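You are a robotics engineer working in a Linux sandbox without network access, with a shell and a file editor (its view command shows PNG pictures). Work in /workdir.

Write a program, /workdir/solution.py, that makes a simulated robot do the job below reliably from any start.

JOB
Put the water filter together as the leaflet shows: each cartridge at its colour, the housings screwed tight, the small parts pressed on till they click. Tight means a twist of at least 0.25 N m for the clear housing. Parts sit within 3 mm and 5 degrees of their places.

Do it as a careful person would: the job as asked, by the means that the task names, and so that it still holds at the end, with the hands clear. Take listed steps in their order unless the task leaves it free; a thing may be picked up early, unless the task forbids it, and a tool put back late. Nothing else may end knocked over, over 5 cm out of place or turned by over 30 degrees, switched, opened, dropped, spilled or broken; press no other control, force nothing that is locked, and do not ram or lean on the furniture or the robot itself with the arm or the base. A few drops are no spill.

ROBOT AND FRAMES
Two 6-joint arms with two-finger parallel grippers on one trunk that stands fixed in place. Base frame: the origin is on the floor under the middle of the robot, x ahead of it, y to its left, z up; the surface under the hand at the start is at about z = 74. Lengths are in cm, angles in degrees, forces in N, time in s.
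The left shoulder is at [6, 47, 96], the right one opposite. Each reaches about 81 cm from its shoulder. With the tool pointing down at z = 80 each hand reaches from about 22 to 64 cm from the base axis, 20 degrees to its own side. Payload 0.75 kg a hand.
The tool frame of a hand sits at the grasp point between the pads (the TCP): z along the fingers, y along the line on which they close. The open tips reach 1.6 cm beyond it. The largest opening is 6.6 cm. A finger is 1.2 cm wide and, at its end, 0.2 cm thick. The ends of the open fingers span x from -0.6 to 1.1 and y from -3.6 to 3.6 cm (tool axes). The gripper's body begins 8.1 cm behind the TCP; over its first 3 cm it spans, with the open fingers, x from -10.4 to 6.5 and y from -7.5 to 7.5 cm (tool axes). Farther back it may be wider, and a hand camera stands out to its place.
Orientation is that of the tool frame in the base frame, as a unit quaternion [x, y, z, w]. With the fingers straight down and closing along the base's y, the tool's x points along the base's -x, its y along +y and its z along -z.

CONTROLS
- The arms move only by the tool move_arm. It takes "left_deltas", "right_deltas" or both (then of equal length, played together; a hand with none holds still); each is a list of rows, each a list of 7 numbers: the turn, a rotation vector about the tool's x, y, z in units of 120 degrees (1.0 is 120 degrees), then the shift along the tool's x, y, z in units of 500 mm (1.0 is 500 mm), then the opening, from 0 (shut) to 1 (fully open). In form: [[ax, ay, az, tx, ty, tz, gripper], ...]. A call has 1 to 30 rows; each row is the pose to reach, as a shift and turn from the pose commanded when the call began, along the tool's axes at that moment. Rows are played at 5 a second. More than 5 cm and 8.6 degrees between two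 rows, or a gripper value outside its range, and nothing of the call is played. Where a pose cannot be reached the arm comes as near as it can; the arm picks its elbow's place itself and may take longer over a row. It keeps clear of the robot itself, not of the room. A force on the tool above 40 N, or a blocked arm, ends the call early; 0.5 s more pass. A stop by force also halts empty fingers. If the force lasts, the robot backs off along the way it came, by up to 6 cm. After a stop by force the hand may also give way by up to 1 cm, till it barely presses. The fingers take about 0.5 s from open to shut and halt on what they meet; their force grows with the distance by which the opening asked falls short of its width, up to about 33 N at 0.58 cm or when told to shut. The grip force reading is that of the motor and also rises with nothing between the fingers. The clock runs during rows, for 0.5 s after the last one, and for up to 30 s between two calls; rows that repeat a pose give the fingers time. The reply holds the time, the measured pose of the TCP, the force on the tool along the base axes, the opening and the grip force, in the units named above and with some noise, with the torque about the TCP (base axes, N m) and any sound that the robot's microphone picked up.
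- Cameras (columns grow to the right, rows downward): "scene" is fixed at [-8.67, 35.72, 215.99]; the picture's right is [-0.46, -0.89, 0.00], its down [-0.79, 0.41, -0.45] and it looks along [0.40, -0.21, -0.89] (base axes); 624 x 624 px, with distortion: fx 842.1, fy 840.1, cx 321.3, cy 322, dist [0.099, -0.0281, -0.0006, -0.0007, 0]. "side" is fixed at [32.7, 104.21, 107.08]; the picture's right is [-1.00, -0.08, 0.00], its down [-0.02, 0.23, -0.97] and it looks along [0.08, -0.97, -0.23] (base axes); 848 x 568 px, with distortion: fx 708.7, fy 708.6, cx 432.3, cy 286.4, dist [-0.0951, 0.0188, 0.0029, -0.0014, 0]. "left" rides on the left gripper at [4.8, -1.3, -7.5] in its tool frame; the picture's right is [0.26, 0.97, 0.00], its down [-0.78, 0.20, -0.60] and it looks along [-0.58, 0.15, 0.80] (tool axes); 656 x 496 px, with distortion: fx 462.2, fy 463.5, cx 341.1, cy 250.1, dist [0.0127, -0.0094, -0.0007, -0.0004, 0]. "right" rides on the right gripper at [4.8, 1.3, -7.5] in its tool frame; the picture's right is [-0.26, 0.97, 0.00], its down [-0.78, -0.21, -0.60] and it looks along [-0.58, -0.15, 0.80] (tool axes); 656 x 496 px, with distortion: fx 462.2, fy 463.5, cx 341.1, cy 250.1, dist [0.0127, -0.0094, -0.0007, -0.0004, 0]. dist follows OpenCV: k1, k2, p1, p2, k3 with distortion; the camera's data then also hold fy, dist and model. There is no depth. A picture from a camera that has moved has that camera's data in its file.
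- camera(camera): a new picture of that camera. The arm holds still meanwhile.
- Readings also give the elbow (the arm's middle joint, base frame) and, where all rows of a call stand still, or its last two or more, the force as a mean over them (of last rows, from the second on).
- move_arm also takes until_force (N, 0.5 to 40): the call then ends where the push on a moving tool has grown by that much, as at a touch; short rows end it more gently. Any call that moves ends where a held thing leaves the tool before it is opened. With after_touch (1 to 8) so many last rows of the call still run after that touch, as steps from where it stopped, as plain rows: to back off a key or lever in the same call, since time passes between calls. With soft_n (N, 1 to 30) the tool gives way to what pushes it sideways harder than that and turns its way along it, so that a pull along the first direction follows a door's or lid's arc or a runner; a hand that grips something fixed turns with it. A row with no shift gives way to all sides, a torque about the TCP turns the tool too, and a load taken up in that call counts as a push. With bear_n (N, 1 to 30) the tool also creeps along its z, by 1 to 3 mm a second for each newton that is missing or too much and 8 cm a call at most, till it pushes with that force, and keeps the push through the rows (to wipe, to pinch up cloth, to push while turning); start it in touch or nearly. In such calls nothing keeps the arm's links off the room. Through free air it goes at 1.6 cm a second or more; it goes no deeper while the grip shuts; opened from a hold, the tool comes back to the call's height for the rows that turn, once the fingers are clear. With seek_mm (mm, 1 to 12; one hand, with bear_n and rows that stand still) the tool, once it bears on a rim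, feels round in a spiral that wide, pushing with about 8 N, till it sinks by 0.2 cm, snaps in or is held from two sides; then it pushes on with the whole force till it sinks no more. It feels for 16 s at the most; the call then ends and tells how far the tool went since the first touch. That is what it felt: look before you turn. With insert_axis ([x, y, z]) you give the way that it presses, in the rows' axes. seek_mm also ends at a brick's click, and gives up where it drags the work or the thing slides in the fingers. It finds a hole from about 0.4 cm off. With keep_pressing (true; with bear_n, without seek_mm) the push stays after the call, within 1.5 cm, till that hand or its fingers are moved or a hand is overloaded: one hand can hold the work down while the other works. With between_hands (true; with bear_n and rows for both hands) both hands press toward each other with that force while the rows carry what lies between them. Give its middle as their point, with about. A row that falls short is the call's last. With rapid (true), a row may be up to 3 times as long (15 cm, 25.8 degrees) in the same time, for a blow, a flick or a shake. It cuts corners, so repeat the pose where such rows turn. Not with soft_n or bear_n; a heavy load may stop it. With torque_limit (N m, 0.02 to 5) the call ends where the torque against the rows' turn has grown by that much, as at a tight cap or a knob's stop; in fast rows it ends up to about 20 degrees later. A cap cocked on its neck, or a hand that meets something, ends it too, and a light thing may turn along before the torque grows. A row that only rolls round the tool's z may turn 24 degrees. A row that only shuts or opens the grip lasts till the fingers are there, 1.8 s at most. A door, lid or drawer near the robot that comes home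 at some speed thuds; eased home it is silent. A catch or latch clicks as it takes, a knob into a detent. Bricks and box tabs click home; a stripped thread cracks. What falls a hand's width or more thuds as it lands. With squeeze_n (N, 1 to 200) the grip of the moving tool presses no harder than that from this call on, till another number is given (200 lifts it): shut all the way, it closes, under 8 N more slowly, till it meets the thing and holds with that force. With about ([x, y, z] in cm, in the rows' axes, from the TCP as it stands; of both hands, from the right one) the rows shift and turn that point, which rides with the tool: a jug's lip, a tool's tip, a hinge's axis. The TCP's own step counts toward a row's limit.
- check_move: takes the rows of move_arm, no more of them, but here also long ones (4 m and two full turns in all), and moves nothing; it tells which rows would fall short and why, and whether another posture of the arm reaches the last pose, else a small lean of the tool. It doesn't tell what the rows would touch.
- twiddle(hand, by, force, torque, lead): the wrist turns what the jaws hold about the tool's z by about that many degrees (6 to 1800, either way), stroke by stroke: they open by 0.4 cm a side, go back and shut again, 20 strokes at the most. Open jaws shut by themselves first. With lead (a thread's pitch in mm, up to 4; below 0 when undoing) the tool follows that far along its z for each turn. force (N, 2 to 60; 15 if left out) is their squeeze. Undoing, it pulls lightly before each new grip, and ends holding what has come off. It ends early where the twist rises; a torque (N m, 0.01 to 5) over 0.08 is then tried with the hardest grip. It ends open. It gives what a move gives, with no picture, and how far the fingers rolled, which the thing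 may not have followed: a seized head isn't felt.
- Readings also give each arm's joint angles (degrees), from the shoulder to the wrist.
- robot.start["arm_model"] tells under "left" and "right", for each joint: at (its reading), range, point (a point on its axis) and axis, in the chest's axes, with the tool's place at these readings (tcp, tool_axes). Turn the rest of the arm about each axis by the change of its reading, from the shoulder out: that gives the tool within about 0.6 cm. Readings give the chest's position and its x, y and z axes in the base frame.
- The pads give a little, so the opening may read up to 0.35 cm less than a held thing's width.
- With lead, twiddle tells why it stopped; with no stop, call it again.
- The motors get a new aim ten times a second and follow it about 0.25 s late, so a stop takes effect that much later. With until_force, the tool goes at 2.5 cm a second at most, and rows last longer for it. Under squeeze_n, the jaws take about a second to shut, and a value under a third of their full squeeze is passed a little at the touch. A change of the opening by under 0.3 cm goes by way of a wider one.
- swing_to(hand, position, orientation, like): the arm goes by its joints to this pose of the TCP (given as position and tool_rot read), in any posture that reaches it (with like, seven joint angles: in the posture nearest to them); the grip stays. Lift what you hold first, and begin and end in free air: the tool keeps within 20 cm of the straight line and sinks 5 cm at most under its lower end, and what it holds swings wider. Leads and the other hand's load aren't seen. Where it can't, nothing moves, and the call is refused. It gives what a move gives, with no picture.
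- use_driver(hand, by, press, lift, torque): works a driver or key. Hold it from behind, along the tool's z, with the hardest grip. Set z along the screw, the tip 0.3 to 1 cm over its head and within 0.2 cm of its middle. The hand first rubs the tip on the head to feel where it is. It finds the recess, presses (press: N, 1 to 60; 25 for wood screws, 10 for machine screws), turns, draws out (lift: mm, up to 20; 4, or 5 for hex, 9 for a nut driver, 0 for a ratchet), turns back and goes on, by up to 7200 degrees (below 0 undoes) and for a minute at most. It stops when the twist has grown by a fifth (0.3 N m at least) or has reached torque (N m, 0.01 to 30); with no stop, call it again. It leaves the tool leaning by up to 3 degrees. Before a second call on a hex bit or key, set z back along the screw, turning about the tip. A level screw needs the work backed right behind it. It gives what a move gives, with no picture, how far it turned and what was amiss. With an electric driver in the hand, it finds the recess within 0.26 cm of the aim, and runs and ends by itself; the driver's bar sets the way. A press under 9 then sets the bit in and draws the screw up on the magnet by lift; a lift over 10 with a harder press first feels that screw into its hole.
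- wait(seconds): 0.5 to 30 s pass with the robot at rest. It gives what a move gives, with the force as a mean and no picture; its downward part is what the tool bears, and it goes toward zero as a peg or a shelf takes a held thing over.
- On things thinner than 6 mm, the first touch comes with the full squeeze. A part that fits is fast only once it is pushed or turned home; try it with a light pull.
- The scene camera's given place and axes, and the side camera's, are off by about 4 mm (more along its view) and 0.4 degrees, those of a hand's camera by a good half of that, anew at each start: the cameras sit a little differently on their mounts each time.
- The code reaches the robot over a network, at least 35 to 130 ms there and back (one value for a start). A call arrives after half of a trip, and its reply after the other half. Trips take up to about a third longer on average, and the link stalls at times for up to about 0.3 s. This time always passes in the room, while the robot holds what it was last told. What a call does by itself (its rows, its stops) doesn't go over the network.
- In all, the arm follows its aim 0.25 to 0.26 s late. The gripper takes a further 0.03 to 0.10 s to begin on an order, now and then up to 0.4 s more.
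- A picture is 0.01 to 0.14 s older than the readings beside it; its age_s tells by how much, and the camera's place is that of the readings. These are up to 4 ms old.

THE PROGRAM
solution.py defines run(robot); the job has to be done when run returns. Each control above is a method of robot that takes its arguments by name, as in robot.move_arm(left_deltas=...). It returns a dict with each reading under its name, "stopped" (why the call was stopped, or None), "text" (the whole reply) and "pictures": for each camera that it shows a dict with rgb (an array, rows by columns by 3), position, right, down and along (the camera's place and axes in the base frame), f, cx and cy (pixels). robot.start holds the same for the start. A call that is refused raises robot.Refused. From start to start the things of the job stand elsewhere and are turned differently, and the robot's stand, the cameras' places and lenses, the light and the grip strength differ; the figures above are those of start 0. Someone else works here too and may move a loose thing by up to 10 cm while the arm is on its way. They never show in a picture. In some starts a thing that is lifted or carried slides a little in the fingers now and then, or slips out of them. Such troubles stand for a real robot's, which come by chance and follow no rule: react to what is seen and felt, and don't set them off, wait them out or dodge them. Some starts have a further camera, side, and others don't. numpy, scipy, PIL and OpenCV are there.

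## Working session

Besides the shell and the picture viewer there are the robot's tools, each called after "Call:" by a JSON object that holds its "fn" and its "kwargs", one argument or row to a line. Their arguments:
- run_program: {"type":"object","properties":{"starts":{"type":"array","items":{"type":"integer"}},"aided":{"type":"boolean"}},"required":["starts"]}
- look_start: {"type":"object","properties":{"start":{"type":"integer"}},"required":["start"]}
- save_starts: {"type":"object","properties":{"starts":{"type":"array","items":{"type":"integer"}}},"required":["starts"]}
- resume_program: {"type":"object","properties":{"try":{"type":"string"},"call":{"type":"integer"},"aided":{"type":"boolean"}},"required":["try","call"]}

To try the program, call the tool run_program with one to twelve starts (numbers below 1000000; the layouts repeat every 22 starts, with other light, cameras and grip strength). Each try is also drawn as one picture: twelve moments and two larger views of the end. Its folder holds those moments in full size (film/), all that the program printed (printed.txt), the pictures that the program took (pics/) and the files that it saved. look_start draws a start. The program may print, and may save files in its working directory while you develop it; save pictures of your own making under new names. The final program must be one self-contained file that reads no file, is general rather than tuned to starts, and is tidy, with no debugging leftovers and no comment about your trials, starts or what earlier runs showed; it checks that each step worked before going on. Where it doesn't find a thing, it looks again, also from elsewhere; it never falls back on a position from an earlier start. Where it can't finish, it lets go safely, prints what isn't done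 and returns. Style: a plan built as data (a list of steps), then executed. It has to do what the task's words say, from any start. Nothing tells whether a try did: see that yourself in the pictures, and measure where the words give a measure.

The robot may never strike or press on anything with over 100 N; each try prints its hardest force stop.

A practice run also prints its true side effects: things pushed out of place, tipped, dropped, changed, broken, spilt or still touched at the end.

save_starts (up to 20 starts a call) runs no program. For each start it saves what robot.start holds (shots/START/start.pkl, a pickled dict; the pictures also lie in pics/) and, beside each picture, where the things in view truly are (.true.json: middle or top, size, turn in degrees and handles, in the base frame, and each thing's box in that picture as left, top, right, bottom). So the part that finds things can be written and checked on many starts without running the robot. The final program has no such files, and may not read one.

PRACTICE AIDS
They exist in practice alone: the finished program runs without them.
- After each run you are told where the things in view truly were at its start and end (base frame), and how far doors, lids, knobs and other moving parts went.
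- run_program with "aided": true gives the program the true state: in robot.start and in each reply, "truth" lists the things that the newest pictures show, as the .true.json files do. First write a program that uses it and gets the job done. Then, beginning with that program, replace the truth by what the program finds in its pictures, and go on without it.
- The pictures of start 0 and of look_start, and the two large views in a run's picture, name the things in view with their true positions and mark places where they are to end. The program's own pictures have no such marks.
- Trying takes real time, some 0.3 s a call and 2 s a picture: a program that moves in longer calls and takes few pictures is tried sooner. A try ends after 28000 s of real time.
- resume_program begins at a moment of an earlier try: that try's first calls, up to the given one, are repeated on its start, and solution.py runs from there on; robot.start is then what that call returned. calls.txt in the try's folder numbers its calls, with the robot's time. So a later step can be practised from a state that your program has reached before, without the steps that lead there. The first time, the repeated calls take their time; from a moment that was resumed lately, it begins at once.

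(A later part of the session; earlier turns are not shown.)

View /workdir/pics/sheet0.png

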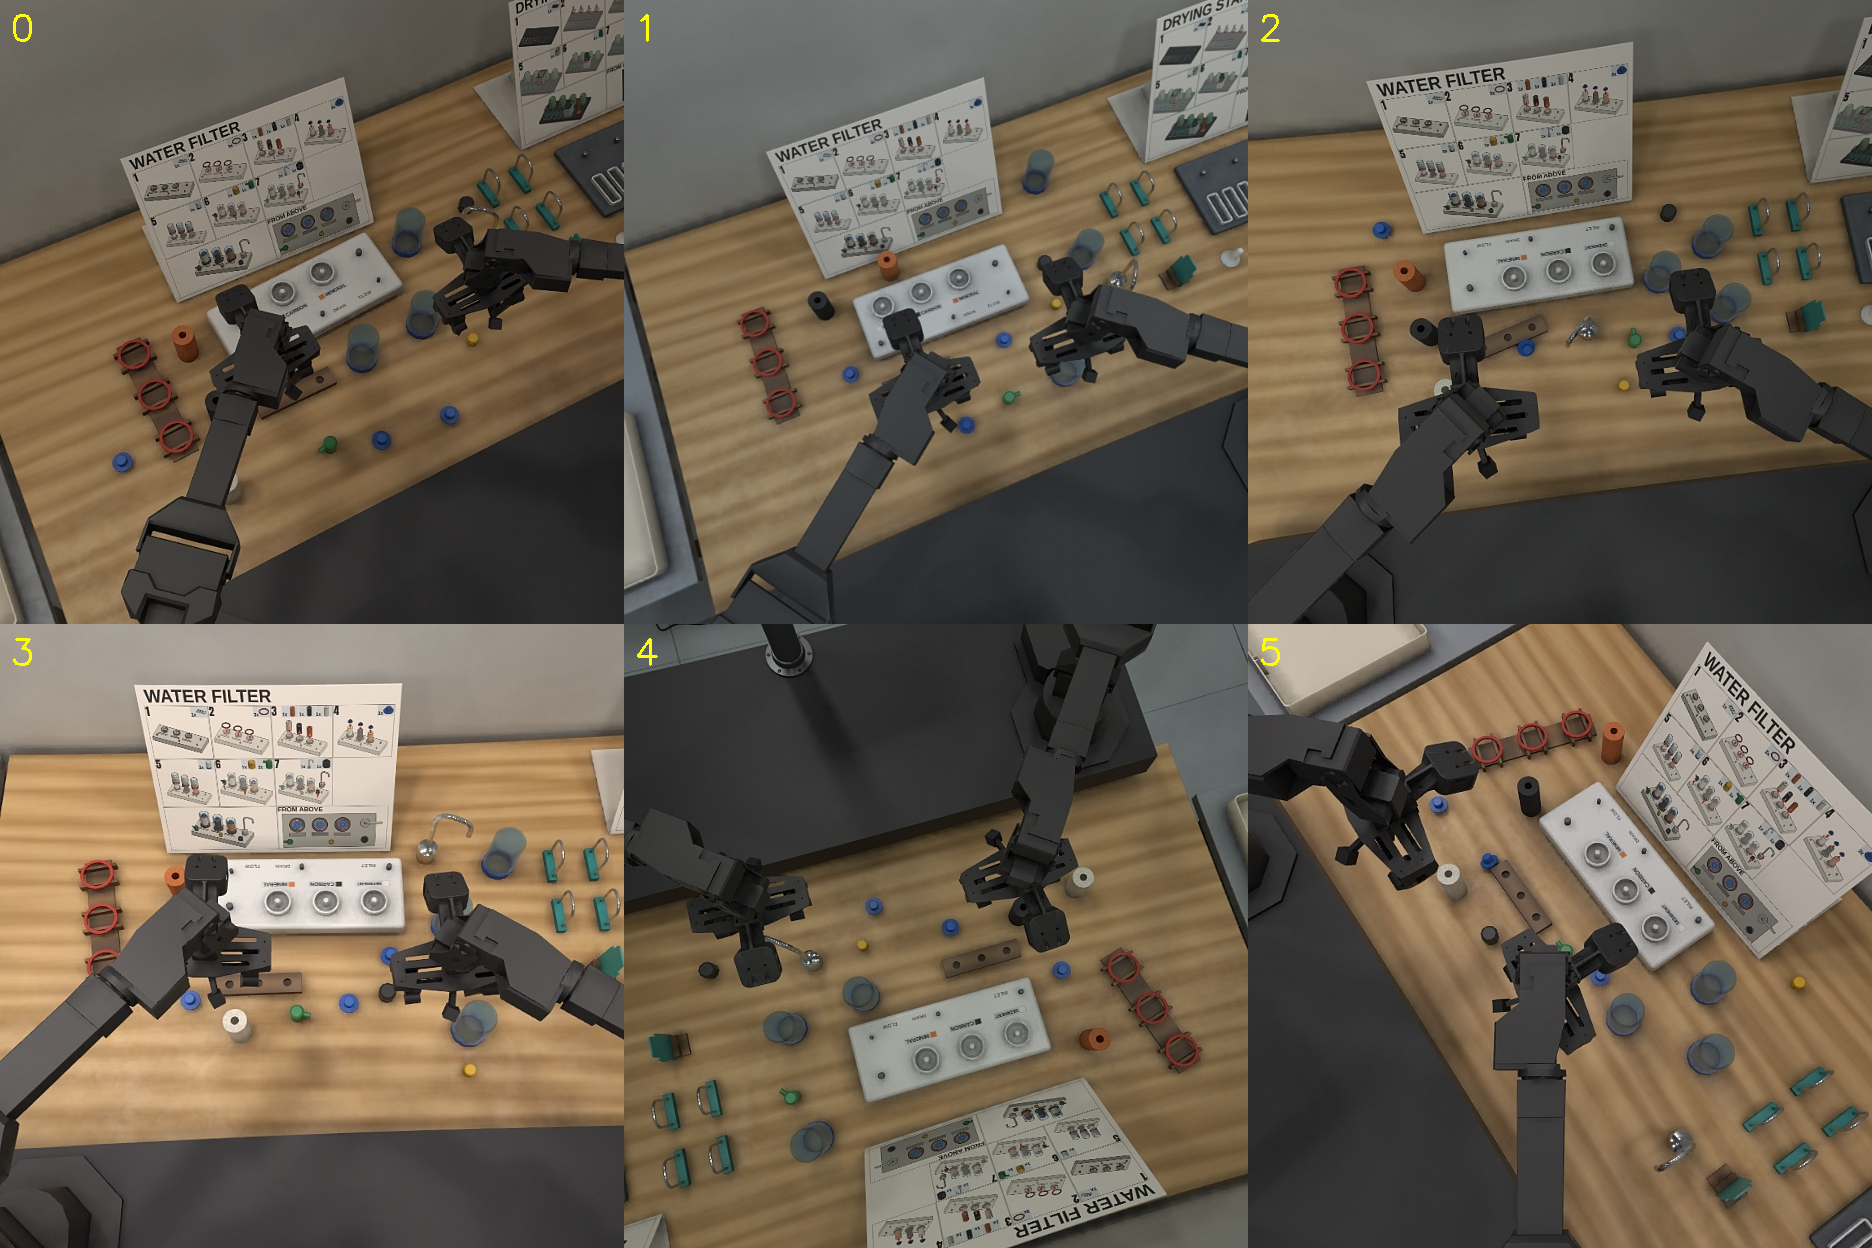

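```bash
cd /workdir; cat > solution.py <<'E'
import numpy as np, pickle, cv2
from scipy.spatial.transform import Rotation as Rot

def down(yaw=0, pitch=0):
    return Rot.from_euler('z',yaw,degrees=True)*Rot.from_euler('y',-pitch,degrees=True)*Rot.from_quat([0,1,0,0])

class Arm:
    def __init__(s, robot, name):
        s.r=robot; s.n=name
        s.p=np.array(robot.start[name+'_position']); s.R=Rot.from_quat(robot.start[name+'_tool_rot']); s.g=1.0
    def go(s,p,R=None,g=None,step=4.0,hold=1,**kw):
        p=np.array(p,float); R=s.R if R is None else R; g=s.g if g is None else g
        d=s.R.inv().apply(p-s.p); a=(s.R.inv()*R).as_rotvec(degrees=True)
        n=max(1,int(np.ceil(max(np.linalg.norm(d)/step,np.linalg.norm(a)/8))))
        rows=[[*(a*k/n/120),*(d*k/n/50),g] for k in range(1,n+1)]
        rows+= [rows[-1]]*hold
        out=s.r.move_arm(**{s.n+'_deltas':[[float(v) for v in r] for r in rows]},**kw)
        s.p,s.R,s.g=p,R,g
        print(s.n,'cmd',p,R.as_quat().round(3)); print(out['text']); print(list(out['pictures']))
        return out

def run(robot):
    L=Arm(robot,'left'); R=Arm(robot,'right')
    R.go([30,-35,102])
    L.go([50,14,102],down(0,20)); o=robot.camera(camera='left'); print(o['text'])
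    L.go([58,14,100],down(0,25)); robot.camera(camera='left')
    L.go([58,0,100],down(0,25)); robot.camera(camera='left')
    L.go([56,14,92],down(0,20)); robot.camera(camera='left')
    L.go([56,0,92],down(0,20)); robot.camera(camera='left')
    L.go([56,14,84],down(0,0)); robot.camera(camera='left')
    L.go([56,0,84],down(0,0)); robot.camera(camera='left')
    robot.camera(camera='scene');robot.camera(camera='side')
E
```

```text
(no output)
```

Call:
{"fn": "run_program", "kwargs": {
  "starts": [0],
  "aided": true
}}

```text
start 0: the program ran to its end; ended at 15 s after 17 calls; force stops 0; side effects: none; picture: runs/004_start0/film.png
truly, at the start (base frame, cm): filter base middle [59.0, 4.2, 76.7], turned -86.0 degrees; red seal middle [45.4, 36.1, 75.8], turned 92.0 degrees; sediment cartridge middle [32.5, 31.9, 77.9], turned -150.0 degrees; blue end cap middle [45.7, 46.0, 75.1], turned -65.0 degrees; red seal middle [54.4, 36.5, 75.8], turned 92.0 degrees; carbon cartridge middle [45.9, 27.7, 77.9], turned 126.0 degrees; blue end cap middle [28.8, 4.6, 75.1], turned -37.0 degrees; red seal middle [63.4, 36.9, 75.8], turned 92.0 degrees; mineral cartridge middle [60.0, 27.9, 77.9], turned -38.0 degrees; blue end cap middle [27.4, -8.5, 75.1], turned 21.0 degrees; clear housing middle [44.4, 0.1, 78.8], turned 41.0 degrees; clear housing middle [45.3, -13.1, 78.8], turned 94.0 degrees; clear housing middle [62.1, -19.5, 78.8], turned 21.0 degrees; swan neck spout middle [54.5, -30.1, 81.8], turned 53.0 degrees; flow knob middle [64.3, -34.4, 75.2], turned -78.0 degrees; green inlet elbow middle [31.9, 13.6, 75.5], turned -80.0 degrees
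truly, at the end (base frame, cm): filter base middle [59.0, 4.2, 76.7], turned -86.0 degrees; red seal middle [45.4, 36.1, 75.8], turned 92.0 degrees; sediment cartridge middle [32.5, 31.9, 77.9], turned -150.0 degrees; blue end cap middle [45.7, 46.0, 75.1], turned -65.0 degrees; red seal middle [54.4, 36.5, 75.8], turned 92.0 degrees; carbon cartridge middle [45.9, 27.7, 77.9], turned 126.0 degrees; blue end cap middle [28.8, 4.6, 75.1], turned -37.0 degrees; red seal middle [63.4, 36.9, 75.8], turned 92.0 degrees; mineral cartridge middle [60.0, 27.9, 77.9], turned -38.0 degrees; blue end cap middle [27.4, -8.5, 75.1], turned 21.0 degrees; clear housing middle [44.4, 0.1, 78.8], turned 41.0 degrees; clear housing middle [45.3, -13.1, 78.8], turned 94.0 degrees; clear housing middle [62.1, -19.5, 78.8], turned 21.0 degrees; swan neck spout middle [54.5, -30.1, 81.8], turned 53.0 degrees; flow knob middle [64.3, -34.4, 75.2], turned -78.0 degrees; green inlet elbow middle [31.9, 13.6, 75.5], turned -80.0 degrees
0.4
left_position: [55.69, 10.94, 92.0]
left_tool_rot: [0.002, 0.985, 0.0, 0.173]
left_contact_force: [-5.7, 4.5, -0.4]
left_torque: [-0.12, -0.05, -0.04]
left_opening: 6.6
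left_finger_force: 0.1
left_joint angles: [40.0, 47.2, 0.0, 45.2, -13.2, 72.6, 42.0]
left_elbow: [25.8, 30.2, 112.05]
right_position: [30.26, -35.03, 101.99]
right_tool_rot: [-0.001, 1.0, -0.003, -0.007]
right_contact_force: [0.9, 0.9, 1.0]
right_torque: [0.03, -0.06, 0.0]
right_opening: 6.59
right_finger_force: 0.1
right_joint angles: [26.2, -15.5, 0.0, 114.2, 0.1, 82.2, 26.0]
right_elbow: [4.1, -47.91, 126.61]
left joints allow a turn about the tool's z of: [210.0, -130.0]
chest position: [0.01, 0.01, 96.0]
chest axes: [[1.0, 0.0, 0.0], [0.0, 1.0, 0.0], [0.0, 0.0, 1.0]]
[]
left cmd [56. 14. 84.] [0. 1. 0. 0.]
time_s: 12.4
left_position: [55.9, 25.08, 83.82]
left_tool_rot: [-0.001, 1.0, -0.001, 0.003]
left_contact_force: [1.1, 0.0, 1.3]
left_torque: [0.0, -0.1, 0.08]
left_opening: 6.6
left_finger_force: 0.1
left_joint angles: [23.7, 45.9, 0.0, 61.1, 0.0, 72.7, 23.7]
left_elbow: [29.49, 36.42, 112.62]
right_position: [30.24, -35.04, 101.97]
right_tool_rot: [-0.001, 1.0, -0.003, -0.007]
right_contact_force: [2.4, 0.7, -0.4]
right_torque: [0.0, -0.04, 0.01]
right_opening: 6.59
right_finger_force: 0.1
right_joint angles: [26.2, -15.6, 0.0, 114.3, 0.1, 82.2, 26.0]
right_elbow: [4.1, -47.91, 126.61]
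left joints allow a turn about the tool's z of: [190.0, -150.0]
chest position: [0.01, 0.01, 96.0]
chest axes: [[1.0, 0.0, 0.0], [0.0, 1.0, 0.0], [0.0, 0.0, 1.0]]
[]
left cmd [56.  0. 84.] [0. 1. 0. 0.]
time_s: 14.2
left_position: [55.94, 13.69, 84.07]
left_tool_rot: [0.004, 1.0, 0.0, 0.0]
left_contact_force: [-1.9, 0.9, -0.2]
left_torque: [-0.05, -0.08, 0.01]
left_opening: 6.6
left_finger_force: 0.1
left_joint angles: [33.7, 69.6, 0.0, 14.4, 0.0, 96.0, 33.2]
left_elbow: [30.99, 30.39, 101.02]
left hand out of reach, approached as far as the arm can: row 4 (row 4: joint 2 at its end (1 is at the shoulder); short by 3.1 cm and 0.0 degrees)
right_position: [30.23, -35.04, 101.97]
right_tool_rot: [-0.001, 1.0, -0.003, -0.008]
right_contact_force: [2.0, 1.5, 0.3]
right_torque: [0.01, -0.06, -0.01]
right_opening: 6.59
right_finger_force: 0.1
right_joint angles: [26.2, -15.6, 0.0, 114.3, 0.1, 82.2, 26.0]
right_elbow: [4.1, -47.91, 126.61]
left joints allow a turn about the tool's z of: [200.0, -140.0]
chest position: [0.01, 0.01, 96.0]
chest axes: [[1.0, 0.0, 0.0], [0.0, 1.0, 0.0], [0.0, 0.0, 1.0]]
[]
```

```bash
cd /workdir/runs/004_start0; ls -R . | head -60; cat calls.txt; grep -n "cmd\|left_position\|reach" printed.txt
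```

```text
.:
calls.txt
film
film.png
pics
printed.txt
solution.py

./film:
00_0s.png
01_0s.png
02_5s.png
03_5s.png
04_5s.png
05_10s.png
06_10s.png
07_14s.png
08_14s.png
09_14s.png
10_15s.png
11_15s.png

./pics:
000_left.json
000_left.png
000_right.json
000_right.png
000_scene.json
000_scene.png
000_side.json
000_side.png
003_left.json
003_left.png
006_left.json
006_left.png
008_left.json
008_left.png
010_left.json
010_left.png
013_left.json
013_left.png
015_left.json
015_left.png
017_left.json
017_left.png
018_scene.json
018_scene.png
019_side.json
019_side.png
1 2.0 s move_arm
2 3.9 s move_arm
3 4.0 s camera
4 5.4 s move_arm
5 5.5 s camera
6 6.5 s move_arm
7 6.6 s camera
8 8.7 s move_arm
9 8.8 s camera
10 10.4 s move_arm
11 10.6 s camera
12 12.4 s move_arm
13 12.5 s camera
14 14.2 s move_arm
15 14.3 s camera
16 14.4 s camera
17 14.5 s camera
1:right cmd [ 30. -35. 102.] [-0.003  1.    -0.005 -0.005]
3:left_position: [35.84, 21.51, 102.16]
23:left cmd [ 50.  14. 102.] [0.    0.985 0.    0.174]
25:left_position: [49.62, 14.02, 101.83]
46:left cmd [ 58.  14. 100.] [0.    0.976 0.    0.216]
48:left_position: [57.83, 13.83, 99.91]
68:left cmd [ 58.   0. 100.] [0.    0.976 0.    0.216]
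70:left_position: [57.75, 10.87, 99.8]
78:left hand out of reach, approached as far as the arm can: row 1 (row 1: the arm is stretched; short by 0.6 cm and 0.0 degrees)
91:left cmd [56. 14. 92.] [0.    0.985 0.    0.174]
93:left_position: [56.02, 25.29, 90.99]
113:left cmd [56.  0. 92.] [0.    0.985 0.    0.174]
115:left_position: [55.69, 10.94, 92.0]
135:left cmd [56. 14. 84.] [0. 1. 0. 0.]
137:left_position: [55.9, 25.08, 83.82]
157:left cmd [56.  0. 84.] [0. 1. 0. 0.]
159:left_position: [55.94, 13.69, 84.07]
167:left hand out of reach, approached as far as the arm can: row 4 (row 4: joint 2 at its end (1 is at the shoulder); short by 3.1 cm and 0.0 degrees)
```

View /workdir/runs/004_start0/pics/003_left.png

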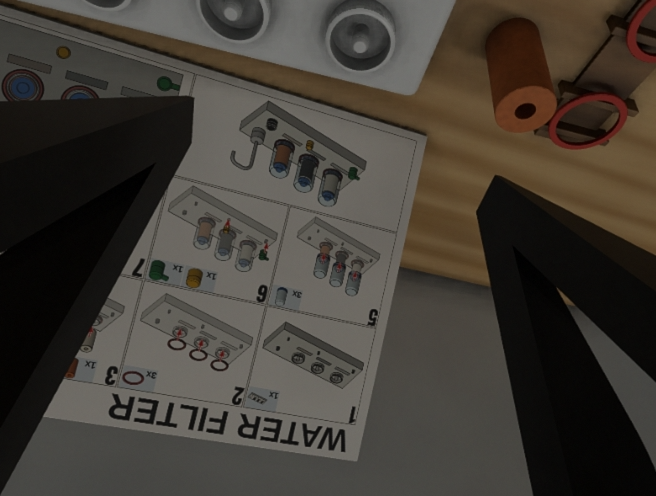

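View /workdir/runs/004_start0/pics/008_left.png

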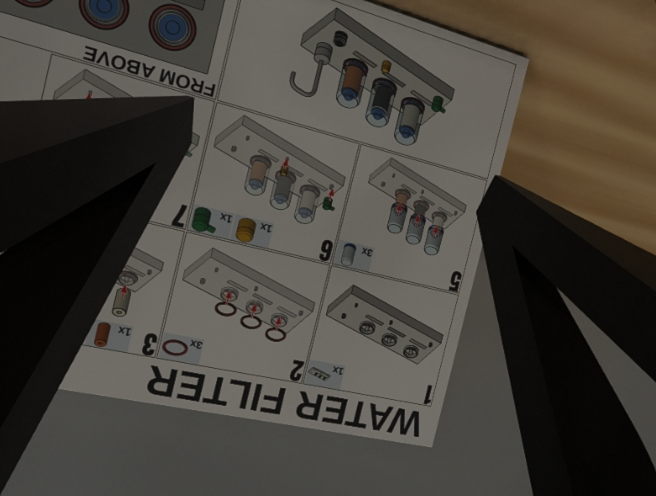

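View /workdir/runs/004_start0/pics/017_left.png

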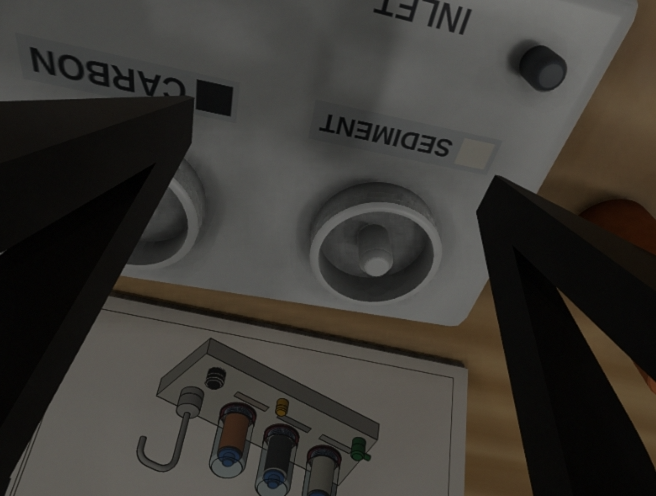

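View /workdir/runs/004_start0/film.png

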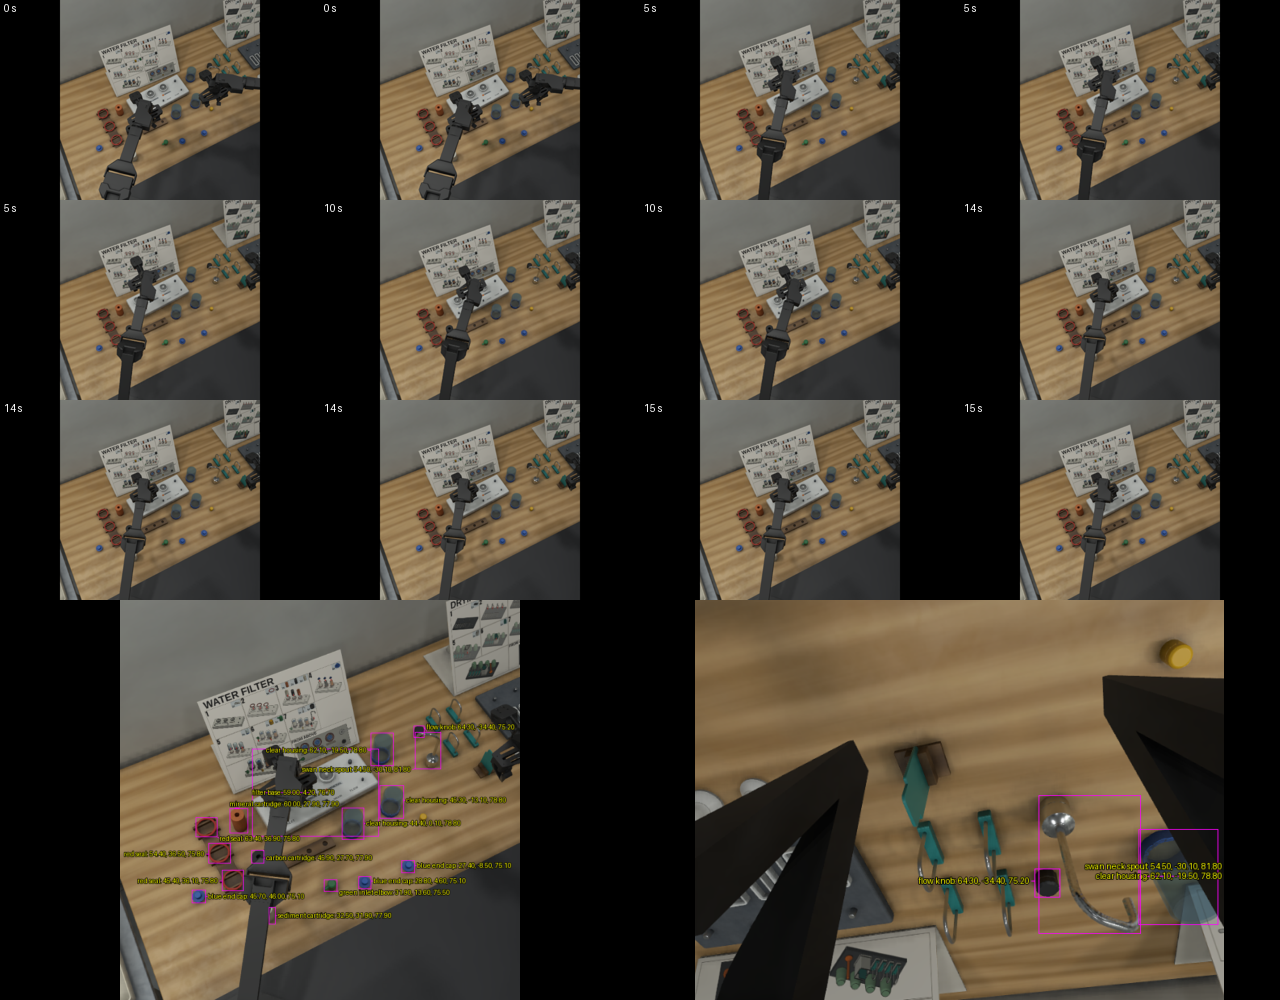

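```bash
cd /workdir; mkdir -p dev; cat > dev/kin.py <<'E'
import numpy as np
from scipy.spatial.transform import Rotation as Rot
def rz(a): return Rot.from_euler('z',a,degrees=True).as_matrix()
def ry(a): return Rot.from_euler('y',a,degrees=True).as_matrix()
def rx(a): return Rot.from_euler('x',a,degrees=True).as_matrix()
def rv(v): return Rot.from_rotvec(v,degrees=True).as_matrix()
def logm(R): return Rot.from_matrix(R).as_rotvec(degrees=True)
DOWN=np.diag([-1.,1,-1])
def tool(az,tilt=0,roll=0):
    return rz(az)@ry(-tilt)@DOWN@rz(roll)
def fk(model,q):
    R=np.eye(3); t=np.zeros(3)
    for i in range(7):
        ax=np.array(model['axis'][i],float)
        if not ax.any(): continue
        ax/=np.linalg.norm(ax)
        Ri=rv(ax*(q[i]-model['at'][i])); p=np.array(model['point'][i])
        t=t+R@(p-Ri@p); R=R@Ri
    return R@np.array(model['tcp'])+t+[0,0,96], R@np.array(model['tool_axes']).T
E
cat > dev/mv.py <<'E'
import numpy as np, pickle
from kin import *
LOG=[]
class Arm:
    def __init__(s, robot, name):
        s.r=robot; s.n=name; s.g=min(1,robot.start[name+'_opening']/6.6); s.take(robot.start)
        if s.g>.97: s.g=1.0
    def take(s,o):
        s.o=o; s.p=np.array(o[s.n+'_position']); s.R=Rot.from_quat(o[s.n+'_tool_rot']).as_matrix()
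        s.F=np.array(o[s.n+'_contact_force']); s.T=np.array(o[s.n+'_torque']); s.w=o[s.n+'_opening']; s.q=o[s.n+'_joint angles']
        LOG.append({k:v for k,v in o.items() if k!='pictures'})
    def show(s,tag=''):
        o=s.o
        extra=[l for l in o['text'].split('\n') if not l.startswith(('left_','right_','chest','time_s')) and 'joints allow' not in l and not l.startswith('truth')]
        print(f"{tag} t={o['time_s']} {s.n} p={s.p} F={s.F} T={s.T} w={s.w} ff={o[s.n+'_finger_force']} q={s.q} stop={o['stopped']}",' | '.join(extra)[:400])
    def go(s,p=None,R=None,g=None,step=4.0,hold=1,fix=0,astep=8,tag='',**kw):
        p=s.p if p is None else np.array(p,float); R=s.R if R is None else R; g=s.g if g is None else g
        for i in range(1+fix):
            d=s.R.T@(p-s.p); a=logm(s.R.T@R)
            n=max(1,int(np.ceil(max(np.linalg.norm(d)/step,np.linalg.norm(a)/astep))))
            rows=[[*(a*k/n/120),*(d*k/n/50),g] for k in range(1,n+1)]
            rows+= [rows[-1]]*hold
            o=s.r.move_arm(**{s.n+'_deltas':[[float(v) for v in r] for r in rows]},**kw)
            s.g=g; s.take(o); s.show(tag+f' go{p.round(2)}')
        return o
    def by(s,d=(0,0,0),**kw): return s.go(s.p+np.array(d),**kw)
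    def look(s,cam=None):
        cam=cam or s.n
        o=s.r.camera(camera=cam); s.take(o)
        LOG[-1]['pic']=(cam,o['pictures'][cam])
        return o
    def az(s,p):
        sy=47 if s.n=='left' else -47
        return np.degrees(np.arctan2(p[1]-sy,p[0]-6))
def dump(name='log.pkl'): pickle.dump(LOG,open(name,'wb'))
E
cat > solution.py <<'E'
import sys,os; sys.path.insert(0,'/workdir/dev')
from mv import *
def run(robot):
    print(os.getcwd())
    L=Arm(robot,'left'); R=Arm(robot,'right')
    print(robot.check_move(left_deltas=[[0,0,0,-1.0,0,0,1]])['text'])
    print([ (k,len(v)) for k,v in robot.start['truth'].items()] if isinstance(robot.start['truth'],dict) else robot.start['truth'])
    R.go([52,-15,100],tool(25,15)); R.look()
    R.go([56,-12,98],tool(25,30)); R.look()
    R.go([62,-8,95],tool(30,40),g=0.5); R.look()
    R.go([52,-15,100],tool(25,15),g=1)
    R.go([30,-35,102],tool(0))
    # push the base at its left end with closed fingers
    L.go([54,24.5,92],tool(-25),g=0,fix=1); L.look()
    L.go([54,24.5,76.6],fix=1); L.look(); L.look('side')
    for i in range(8):
        L.by([0,-.8,0],hold=3,until_force=30)
    L.look('side')
    L.by([0,3,0])
    L.by([0,0,15])
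    L.look()
    dump()
E
```

```text
(no output)
```

Call:
{"fn": "run_program", "kwargs": {
  "starts": [0],
  "aided": true
}}

```text
start 0: the program crashed; ended at 2 s after 3 calls; force stops 0; side effects: none; picture: runs/005_start0/film.png
truly, at the start (base frame, cm): filter base middle [59.0, 4.2, 76.7], turned -86.0 degrees; red seal middle [45.4, 36.1, 75.8], turned 92.0 degrees; sediment cartridge middle [32.5, 31.9, 77.9], turned -150.0 degrees; blue end cap middle [45.7, 46.0, 75.1], turned -65.0 degrees; red seal middle [54.4, 36.5, 75.8], turned 92.0 degrees; carbon cartridge middle [45.9, 27.7, 77.9], turned 126.0 degrees; blue end cap middle [28.8, 4.6, 75.1], turned -37.0 degrees; red seal middle [63.4, 36.9, 75.8], turned 92.0 degrees; mineral cartridge middle [60.0, 27.9, 77.9], turned -38.0 degrees; blue end cap middle [27.4, -8.5, 75.1], turned 21.0 degrees; clear housing middle [44.4, 0.1, 78.8], turned 41.0 degrees; clear housing middle [45.3, -13.1, 78.8], turned 94.0 degrees; clear housing middle [62.1, -19.5, 78.8], turned 21.0 degrees; swan neck spout middle [54.5, -30.1, 81.8], turned 53.0 degrees; flow knob middle [64.3, -34.4, 75.2], turned -78.0 degrees; green inlet elbow middle [31.9, 13.6, 75.5], turned -80.0 degrees
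truly, at the end (base frame, cm): filter base middle [59.0, 4.2, 76.7], turned -86.0 degrees; red seal middle [45.4, 36.1, 75.8], turned 92.0 degrees; sediment cartridge middle [32.5, 31.9, 77.9], turned -150.0 degrees; blue end cap middle [45.7, 46.0, 75.1], turned -65.0 degrees; red seal middle [54.4, 36.5, 75.8], turned 92.0 degrees; carbon cartridge middle [45.9, 27.7, 77.9], turned 126.0 degrees; blue end cap middle [28.8, 4.6, 75.1], turned -37.0 degrees; red seal middle [63.4, 36.9, 75.8], turned 92.0 degrees; mineral cartridge middle [60.0, 27.9, 77.9], turned -38.0 degrees; blue end cap middle [27.4, -8.5, 75.1], turned 21.0 degrees; clear housing middle [44.4, 0.1, 78.8], turned 41.0 degrees; clear housing middle [45.3, -13.1, 78.8], turned 94.0 degrees; clear housing middle [62.1, -19.5, 78.8], turned 21.0 degrees; swan neck spout middle [54.5, -30.1, 81.8], turned 53.0 degrees; flow knob middle [64.3, -34.4, 75.2], turned -78.0 degrees; green inlet elbow middle [31.9, 13.6, 75.5], turned -80.0 degrees
3]}, {'name': 'red seal', 'centre': [54.4, 36.5, 75.8], 'size': [5.9, 5.9, 0.4], 'yaw': 92.0, 'tilt': 0, 'foot_top_z': [75.6, 76.0]}, {'name': 'carbon cartridge', 'centre': [45.9, 27.7, 77.9], 'size': [3.9, 3.9, 7.8], 'yaw': 126.0, 'tilt': 0, 'foot_top_z': [74.0, 81.8]}, {'name': 'blue end cap', 'centre': [28.8, 4.6, 75.1], 'size': [3.4, 3.4, 2.3], 'yaw': -37.0, 'tilt': 0, 'foot_top_z': [74.0, 76.3]}, {'name': 'red seal', 'centre': [63.4, 36.9, 75.8], 'size': [5.9, 5.9, 0.4], 'yaw': 92.0, 'tilt': 0, 'foot_top_z': [75.6, 76.0]}, {'name': 'mineral cartridge', 'centre': [60.0, 27.9, 77.9], 'size': [3.9, 3.9, 7.8], 'yaw': -38.0, 'tilt': 0, 'foot_top_z': [74.0, 81.8]}, {'name': 'blue end cap', 'centre': [27.4, -8.5, 75.1], 'size': [3.4, 3.4, 2.3], 'yaw': 21.0, 'tilt':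 0, 'foot_top_z': [74.0, 76.3]}, {'name': 'clear housing', 'centre': [44.4, 0.1, 78.8], 'size': [5.8, 5.8, 9.7], 'yaw': 41.0, 'tilt': 0, 'foot_top_z': [74.0, 83.7]}, {'name': 'clear housing', 'centre': [45.3, -13.1, 78.8], 'size': [5.8, 5.8, 9.7], 'yaw': 94.0, 'tilt': 0, 'foot_top_z': [74.0, 83.7]}, {'name': 'clear housing', 'centre': [62.1, -19.5, 78.8], 'size': [5.8, 5.8, 9.7], 'yaw': 21.0, 'tilt': 0, 'foot_top_z': [74.0, 83.7]}, {'name': 'swan neck spout', 'centre': [54.5, -30.1, 81.8], 'size': [8.2, 3.6, 15.6], 'yaw': 53.0, 'tilt': 0, 'foot_top_z': [74.0, 89.6]}, {'name': 'flow knob', 'centre': [64.3, -34.4, 75.2], 'size': [3.0, 3.0, 2.5], 'yaw': -78.0, 'tilt': 0, 'foot_top_z': [74.0, 76.5]}, {'name': 'green inlet elbow', 'centre': [31.9, 13.6, 75.5], 'size': [3.6, 2.4, 3.1], 'yaw': -80.0, 'tilt': 0, 'foot_top_z': [74.0, 77.1]}]
 go[ 52. -15. 100.] t=1.9 right p=[ 52.11 -15.27 100.16] F=[-4.6 -2.1 -1.9] T=[ 0.04 -0.11 -0.01] w=6.59 ff=0.0 q=[35.3, 32.1, 0.0, 55.5, -2.3, 77.9, 10.8] stop=None 
Traceback (most recent call last):
  File "solution.py", line 8, in run
    R.go([52,-15,100],tool(25,15)); R.look()
                                    ~~~~~~^^
  File "/workdir/dev/mv.py", line 29, in look
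    o=s.r.camera(camera=cam); s.take(o)
                              ~~~~~~^^^
  File "/workdir/dev/mv.py", line 9, in take
    s.o=o; s.p=np.array(o[s.n+'_position']); s.R=Rot.from_quat(o[s.n+'_tool_rot']).as_matrix()
                        ~^^^^^^^^^^^^^^^^^
KeyError: 'right_position'
```

```bash
cd /workdir; head -c 700 runs/005_start0/printed.txt; python3 - <<'E'
import re
s=open('/workdir/dev/mv.py').read()
s=s.replace("""        o=s.r.camera(camera=cam); s.take(o)
        LOG[-1]['pic']=(cam,o['pictures'][cam])""","""        o=s.r.camera(camera=cam)
        LOG.append({**{k:v for k,v in s.o.items() if k!='pictures'},'truth':o.get('truth'),'ctext':o['text'],'pic':(cam,o['pictures'][cam])})""")
s=s.replace("LOG=[]","LOG=[]\n_f=open('log.txt','w')\ndef say(*a): print(*a,file=_f,flush=True)").replace('print(f"{tag}','say(f"{tag}')
open('/workdir/dev/mv.py','w').write(s)
s=open('/workdir/solution.py').read()
s=re.sub(r"    print\(\[ \(k.*\n","",s)
open('/workdir/solution.py','w').write(s)
E
```

```text
/workdir/runs/005_start0
left hand would fall short: row 1 (row 1: the arm is stretched; short by 31.9 cm and 0.0 degrees; no clear posture reaches the last pose from here)
[{'name': 'filter base', 'centre': [59.0, 4.2, 76.7], 'size': [35.0, 14.0, 5.4], 'yaw': -86.0, 'tilt': 0, 'foot_top_z': [74.0, 79.4]}, {'name': 'red seal', 'centre': [45.4, 36.1, 75.8], 'size': [5.9, 5.9, 0.4], 'yaw': 92.0, 'tilt': 0, 'foot_top_z': [75.6, 76.0]}, {'name': 'sediment cartridge', 'centre': [32.5, 31.9, 77.9], 'size': [3.9, 3.9, 7.8], 'yaw': -150.0, 'tilt': 0, 'foot_top_z': [74.0, 81.8]}, {'name': 'blue end cap', 'centre': [45.7, 46.0, 75.1], 'size': [3.4, 3.4, 2.3], 'yaw': -65.0, 'tilt': 0, 'foot_top_z': [74
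```

Call:
{"fn": "run_program", "kwargs": {
  "starts": [0],
  "aided": true
}}

```text
start 0: the program ran to its end; ended at 30 s after 28 calls; force stops 0; side effects: none; picture: runs/006_start0/film.png
truly, at the start (base frame, cm): filter base middle [59.0, 4.2, 76.7], turned -86.0 degrees; red seal middle [45.4, 36.1, 75.8], turned 92.0 degrees; sediment cartridge middle [32.5, 31.9, 77.9], turned -150.0 degrees; blue end cap middle [45.7, 46.0, 75.1], turned -65.0 degrees; red seal middle [54.4, 36.5, 75.8], turned 92.0 degrees; carbon cartridge middle [45.9, 27.7, 77.9], turned 126.0 degrees; blue end cap middle [28.8, 4.6, 75.1], turned -37.0 degrees; red seal middle [63.4, 36.9, 75.8], turned 92.0 degrees; mineral cartridge middle [60.0, 27.9, 77.9], turned -38.0 degrees; blue end cap middle [27.4, -8.5, 75.1], turned 21.0 degrees; clear housing middle [44.4, 0.1, 78.8], turned 41.0 degrees; clear housing middle [45.3, -13.1, 78.8], turned 94.0 degrees; clear housing middle [62.1, -19.5, 78.8], turned 21.0 degrees; swan neck spout middle [54.5, -30.1, 81.8], turned 53.0 degrees; flow knob middle [64.3, -34.4, 75.2], turned -78.0 degrees; green inlet elbow middle [31.9, 13.6, 75.5], turned -80.0 degrees
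truly, at the end (base frame, cm): filter base middle [59.2, 3.8, 76.7], turned -87.0 degrees; red seal middle [45.4, 36.1, 75.8], turned 92.0 degrees; sediment cartridge middle [32.5, 31.9, 77.9], turned -150.0 degrees; blue end cap middle [45.7, 46.0, 75.1], turned -65.0 degrees; red seal middle [54.4, 36.5, 75.8], turned 92.0 degrees; carbon cartridge middle [45.9, 27.7, 77.9], turned 126.0 degrees; blue end cap middle [28.8, 4.6, 75.1], turned -37.0 degrees; red seal middle [63.4, 36.9, 75.8], turned 92.0 degrees; mineral cartridge middle [60.0, 27.9, 77.9], turned -38.0 degrees; blue end cap middle [27.4, -8.5, 75.1], turned 21.0 degrees; clear housing middle [44.4, 0.1, 78.8], turned 41.0 degrees; clear housing middle [45.3, -13.1, 78.8], turned 94.0 degrees; clear housing middle [62.1, -19.5, 78.8], turned 21.0 degrees; swan neck spout middle [54.5, -30.1, 81.8], turned 53.0 degrees; flow knob middle [64.3, -34.4, 75.2], turned -78.0 degrees; green inlet elbow middle [31.9, 13.6, 75.5], turned -80.0 degrees
/workdir/runs/006_start0
left hand would fall short: row 1 (row 1: the arm is stretched; short by 31.9 cm and 0.0 degrees; no clear posture reaches the last pose from here)
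```

```bash
cd /workdir/runs/006_start0; cut -c1-260 log.txt; ls pics | grep png | tr '\n' ' '; cat > /workdir/dev/sheet.py <<'E'
import sys,cv2,numpy as np
# usage: sheet.py out cols scale files...   (hand pictures are turned by 180 and brightened)
out,cols,sc=sys.argv[1],int(sys.argv[2]),float(sys.argv[3]); ims=[]
for f in sys.argv[4:]:
    im=cv2.imread(f)
    if 'left' in f or 'right' in f: im=im[::-1,::-1]
    g=220/max(40,np.percentile(im,98)); im=np.clip(im*g,0,255).astype(np.uint8)
    im=cv2.resize(im,(int(656*sc),int(496*sc)),interpolation=cv2.INTER_AREA if sc<1 else cv2.INTER_CUBIC)
    cv2.putText(im,f.split('/')[-1][:-4],(5,15),0,.5,(0,255,255),1); ims.append(im)
while len(ims)%cols: ims.append(ims[0]*0)
cv2.imwrite(out,np.vstack([np.hstack(ims[i:i+cols]) for i in range(0,len(ims),cols)]))
E
python3 /workdir/dev/sheet.py /workdir/pics/s.png 2 1 $(ls pics/*right.png | tail -3) $(ls pics/*side.png | tail -1)
```

```text
 go[ 52. -15. 100.] t=1.9 right p=[ 52.11 -15.27 100.16] F=[-4.6 -2.1 -1.9] T=[ 0.04 -0.11 -0.01] w=6.59 ff=0.0 q=[35.3, 32.1, 0.0, 55.5, -2.3, 77.9, 10.8] stop=None 
 go[ 56. -12.  98.] t=3.3 right p=[ 55.88 -11.87  98.29] F=[1.7 0.5 1.9] T=[-0.03  0.09 -0.03] w=6.59 ff=0.0 q=[37.1, 32.6, 0.0, 62.2, -7.2, 55.6, 14.1] stop=None 
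 go[62. -8. 95.] t=4.6 right p=[61.83 -8.09 94.41] F=[-5.5 -3.1  0.2] T=[-0.09  0.07  0.  ] w=3.31 ff=0.0 q=[36.1, 45.6, 0.0, 49.7, -5.8, 45.8, 8.9] stop=None 
 go[ 52. -15. 100.] t=6.4 right p=[ 52.62 -14.87  98.9 ] F=[4.  3.4 0.8] T=[ 0.04 -0.11  0.02] w=6.61 ff=0.1 q=[35.6, 33.7, 0.0, 55.2, -3.0, 76.6, 10.5] stop=None 
 go[ 30. -35. 102.] t=8.8 right p=[ 29.5  -34.82 102.65] F=[3.  1.5 0.1] T=[ 0.   -0.08  0.04] w=6.61 ff=0.0 q=[27.1, -18.0, 0.0, 115.2, 0.5, 81.9, 27.1] stop=None 
 go[54.  24.5 92. ] t=10.8 left p=[53.9  24.58 92.18] F=[-4.4  1.8 -1. ] T=[-0.02 -0.1   0.01] w=0.0 ff=25.9 q=[25.1, 38.1, 0.0, 59.1, 0.1, 83.0, 0.1] stop=None 
 go[54.  24.5 92. ] t=11.8 left p=[54.03 24.53 92.09] F=[-1.5  1.2  0.8] T=[ 0.05  0.08 -0.01] w=0.0 ff=25.9 q=[25.1, 38.3, 0.0, 59.1, 0.1, 82.6, 0.1] stop=None 
 go[54.  24.5 76.6] t=13.6 left p=[54.58 24.   77.01] F=[ 1.2 -0.2  1.9] T=[0.03 0.08 0.02] w=0.0 ff=25.1 q=[25.3, 50.2, 0.0, 67.0, 0.1, 62.4, 0.2] stop=None 
 go[54.  24.5 76.6] t=14.6 left p=[53.71 24.42 75.83] F=[ 1.   0.1 -0.3] T=[-0.05 -0.1  -0.02] w=0.0 ff=25.7 q=[25.3, 50.2, 0.0, 69.4, 0.1, 60.9, 0.2] stop=None 
 go[53.71 23.62 75.83] t=16.4 left p=[53.78 23.93 76.17] F=[-4.6  2.8  0.2] T=[-0.06 -0.11 -0.03] w=0.0 ff=26.2 q=[25.7, 50.2, 0.0, 68.6, 0.1, 61.5, 0.6] stop=None 
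 go[53.78 23.13 76.17] t=17.9 left p=[53.69 23.38 76.14] F=[-3.7  2.6  1.1] T=[-0.05 -0.1   0.05] w=0.0 ff=26.1 q=[26.3, 50.7, 0.0, 67.8, 0.1, 62.0, 1.4] stop=None 
 go[53.69 22.58 76.14] t=19.5 left p=[53.85 23.39 76.17] F=[-7.5  6.5  3.2] T=[-0.17 -0.15  0.  ] w=0.0 ff=25.5 q=[26.3, 51.2, 0.0, 66.6, -0.1, 63.1, 1.9] stop=None 
 go[53.85 22.59 76.17] t=21.0 left p=[53.97 23.38 76.17] F=[-10.8  10.8   6.1] T=[-0.31 -0.2  -0.07] w=0.0 ff=25.9 q=[26.3, 51.7, 0.0, 65.6, -0.3, 63.9, 2.6] stop=None 
 go[53.97 22.58 76.17] t=22.6 left p=[54.28 23.39 76.19] F=[-15.2  14.1  10.5] T=[-0.41 -0.29 -0.09] w=0.0 ff=25.9 q=[26.3, 52.6, 0.0, 63.8, -0.6, 65.2, 2.9] stop=None 
 go[54.28 22.59 76.19] t=24.1 left p=[54.46 23.41 76.2 ] F=[-17.3  18.6  11.2] T=[-0.49 -0.31 -0.12] w=0.0 ff=25.8 q=[26.2, 53.2, 0.0, 62.6, -0.8, 66.2, 3.6] stop=None 
 go[54.46 22.61 76.2 ] t=25.6 left p=[54.81 23.21 76.31] F=[-15.9  17.8  11.2] T=[-0.46 -0.31 -0.07] w=0.0 ff=25.7 q=[26.3, 54.0, 0.0, 60.8, -0.8, 67.2, 4.4] stop=None 
 go[54.81 22.41 76.31] t=27.2 left p=[55.2  22.91 76.41] F=[-15.4  19.3  11.3] T=[-0.44 -0.25 -0.09] w=0.0 ff=25.4 q=[26.4, 54.8, 0.0, 58.9, -1.0, 68.1, 5.5] stop=None 
 go[55.2  25.91 76.41] t=28.3 left p=[54.87 23.18 76.01] F=[6.3 2.2 6.3] T=[-0.16  0.06  0.08] w=0.0 ff=25.5 q=[26.2, 53.0, 0.0, 63.5, -0.5, 63.6, 3.7] stop=None 
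 go[54.87 23.18 91.01] t=29.9 left p=[53.56 21.53 89.11] F=[ 0.6  0.3 -2. ] T=[-0.01 -0.11  0.02] w=0.0 ff=25.6 q=[28.2, 43.6, 0.0, 55.1, 0.0, 83.4, 3.1] stop=None 
000_left.png 000_right.png 000_scene.png 000_side.png 003_right.png 005_right.png 007_right.png 014_left.png 017_left.png 018_side.png 029_side.png 033_left.png 
```

View /workdir/pics/s.png

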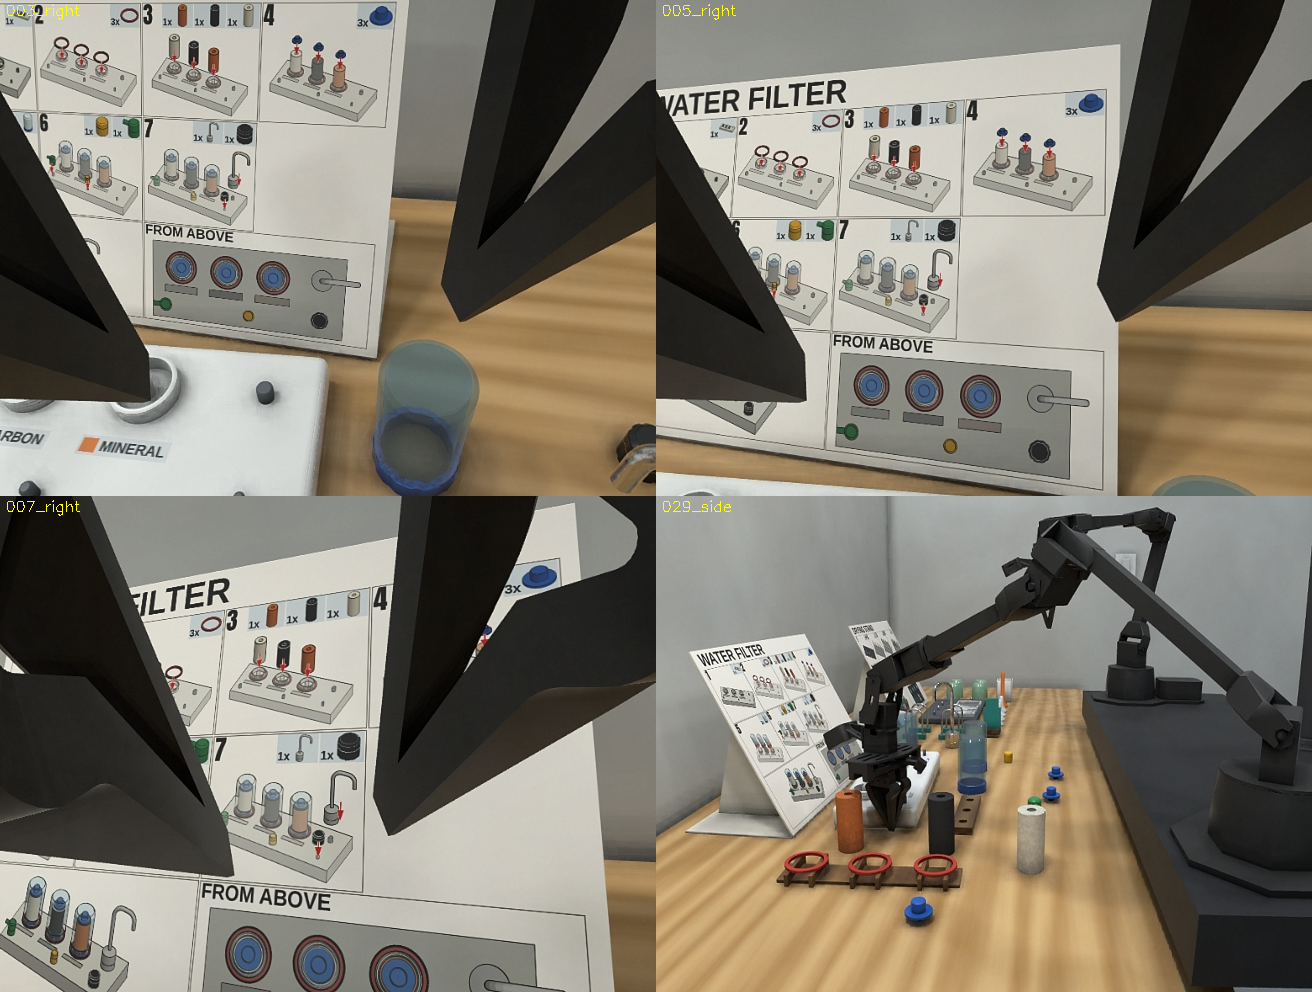

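```bash
cd /workdir; cat >> dev/kin.py <<'E'

L1,OFF,L2,LT=30.594,11.31,30.0,20.0
def shoulder(n): return np.array([6.,47 if n=='left' else -47,96])
def sgn(n): return -1 if n=='left' else 1
def six(q): return np.array([q[0],q[1],q[3],q[4],q[5],q[6]],float)
def FK(n,q,frames=False):
    A=rz(sgn(n)*q[0]); s=shoulder(n)
    e=s+A@ry(q[1]+OFF)@[0,0,L1]
    B=A@ry(q[1]+q[2]); w=e+B@[0,0,L2]
    C=B@rz(q[3]); D=C@ry(q[4]); R=D@rz(S7[n]*q[5])
    p=w+R@[0,0,LT]
    if frames: return p,R,[s,s,e,w,w,w],[np.array([0,0,sgn(n)*1.]),A[:,1],A[:,1],B[:,2],C[:,1],S7[n]*D[:,2]]
    return p,R
S7={'left':-1,'right':1}
E
python3 - <<'E'
import sys; sys.path.insert(0,'/workdir/dev')
from kin import *
import pickle
L=pickle.load(open('/workdir/runs/006_start0/log.pkl','rb'))
for o in L[:12:2]+L[-4:]:
  for n in('left','right'):
    q=six(o[n+'_joint angles']); 
    if n=='left': q[3]*=-1
    p,R=FK(n,q)
    print(n,q,(p-o[n+'_position']).round(2),logm(R.T@Rot.from_quat(o[n+'_tool_rot']).as_matrix()).round(2))
E
```

```text
left [40.6  7.3 88.2 -0.  85.4 40.4] [ 0.03 -0.06 -0.03] [ 0.01  0.   -0.09]
right [52.  16.8 79.5  0.2 84.6 51.7] [ 0.02 -0.01 -0.05] [-0.01 -0.14 -0.06]
left [40.6  7.3 88.2  0.2 85.5 40.4] [ 0.02 -0.02 -0.04] [ 0.11 -0.06  0.01]
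right [35.3 32.1 55.5 -2.3 77.9 10.8] [ 0.05 -0.01 -0.03] [-0.11 -0.03  0.03]
left [40.6  7.3 88.2  0.2 85.5 40.4] [ 0.03 -0.02 -0.04] [ 0.11 -0.06  0.01]
right [37.1 32.6 62.2 -7.2 55.6 14.1] [ 0.02  0.02 -0.02] [-0.01 -0.07 -0.  ]
left [40.6  7.3 88.2  0.2 85.5 40.4] [ 0.03 -0.02 -0.05] [ 0.11 -0.06  0.01]
right [36.1 45.6 49.7 -5.8 45.8  8.9] [0.02 0.03 0.03] [-0.01  0.    0.03]
left [40.6  7.3 88.2  0.2 85.5 40.4] [ 0.03 -0.02 -0.05] [-0.   -0.06  0.01]
right [35.6 33.7 55.2 -3.  76.6 10.5] [ 0.03  0.01 -0.03] [-0.07  0.01  0.02]
left [25.1 38.1 59.1 -0.1 83.   0.1] [ 0.01 -0.06 -0.03] [-0.05  0.02 -0.03]
right [ 27.  -18.1 115.3   0.5  82.   27.1] [ 0.01 -0.01 -0.01] [ 0.   -0.09  0.06]
left [26.4 54.8 58.9  1.  68.1  5.5] [ 0.04  0.01 -0.07] [-0.01 -0.1   0.03]
right [ 27.  -18.3 115.5   0.6  82.1  27.1] [0.03 0.04 0.03] [0.05 0.01 0.05]
left [26.2 53.  63.5  0.5 63.6  3.7] [-0.01 -0.05 -0.13] [-0.02 -0.09  0.01]
right [ 27.  -18.3 115.5   0.6  82.1  27.1] [0.04 0.05 0.03] [0.05 0.01 0.05]
left [28.2 43.6 55.1 -0.  83.4  3.1] [-0.01 -0.03 -0.05] [-0.02 -0.07 -0.14]
right [ 27.  -18.3 115.6   0.6  82.1  27.1] [-0.    0.03 -0.02] [ 0.   -0.08  0.05]
left [28.2 43.6 55.1 -0.  83.4  3.1] [-0.01 -0.03 -0.05] [-0.02 -0.07 -0.14]
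right [ 27.  -18.3 115.6   0.6  82.1  27.1] [-0.    0.03 -0.02] [ 0.   -0.08  0.05]
```

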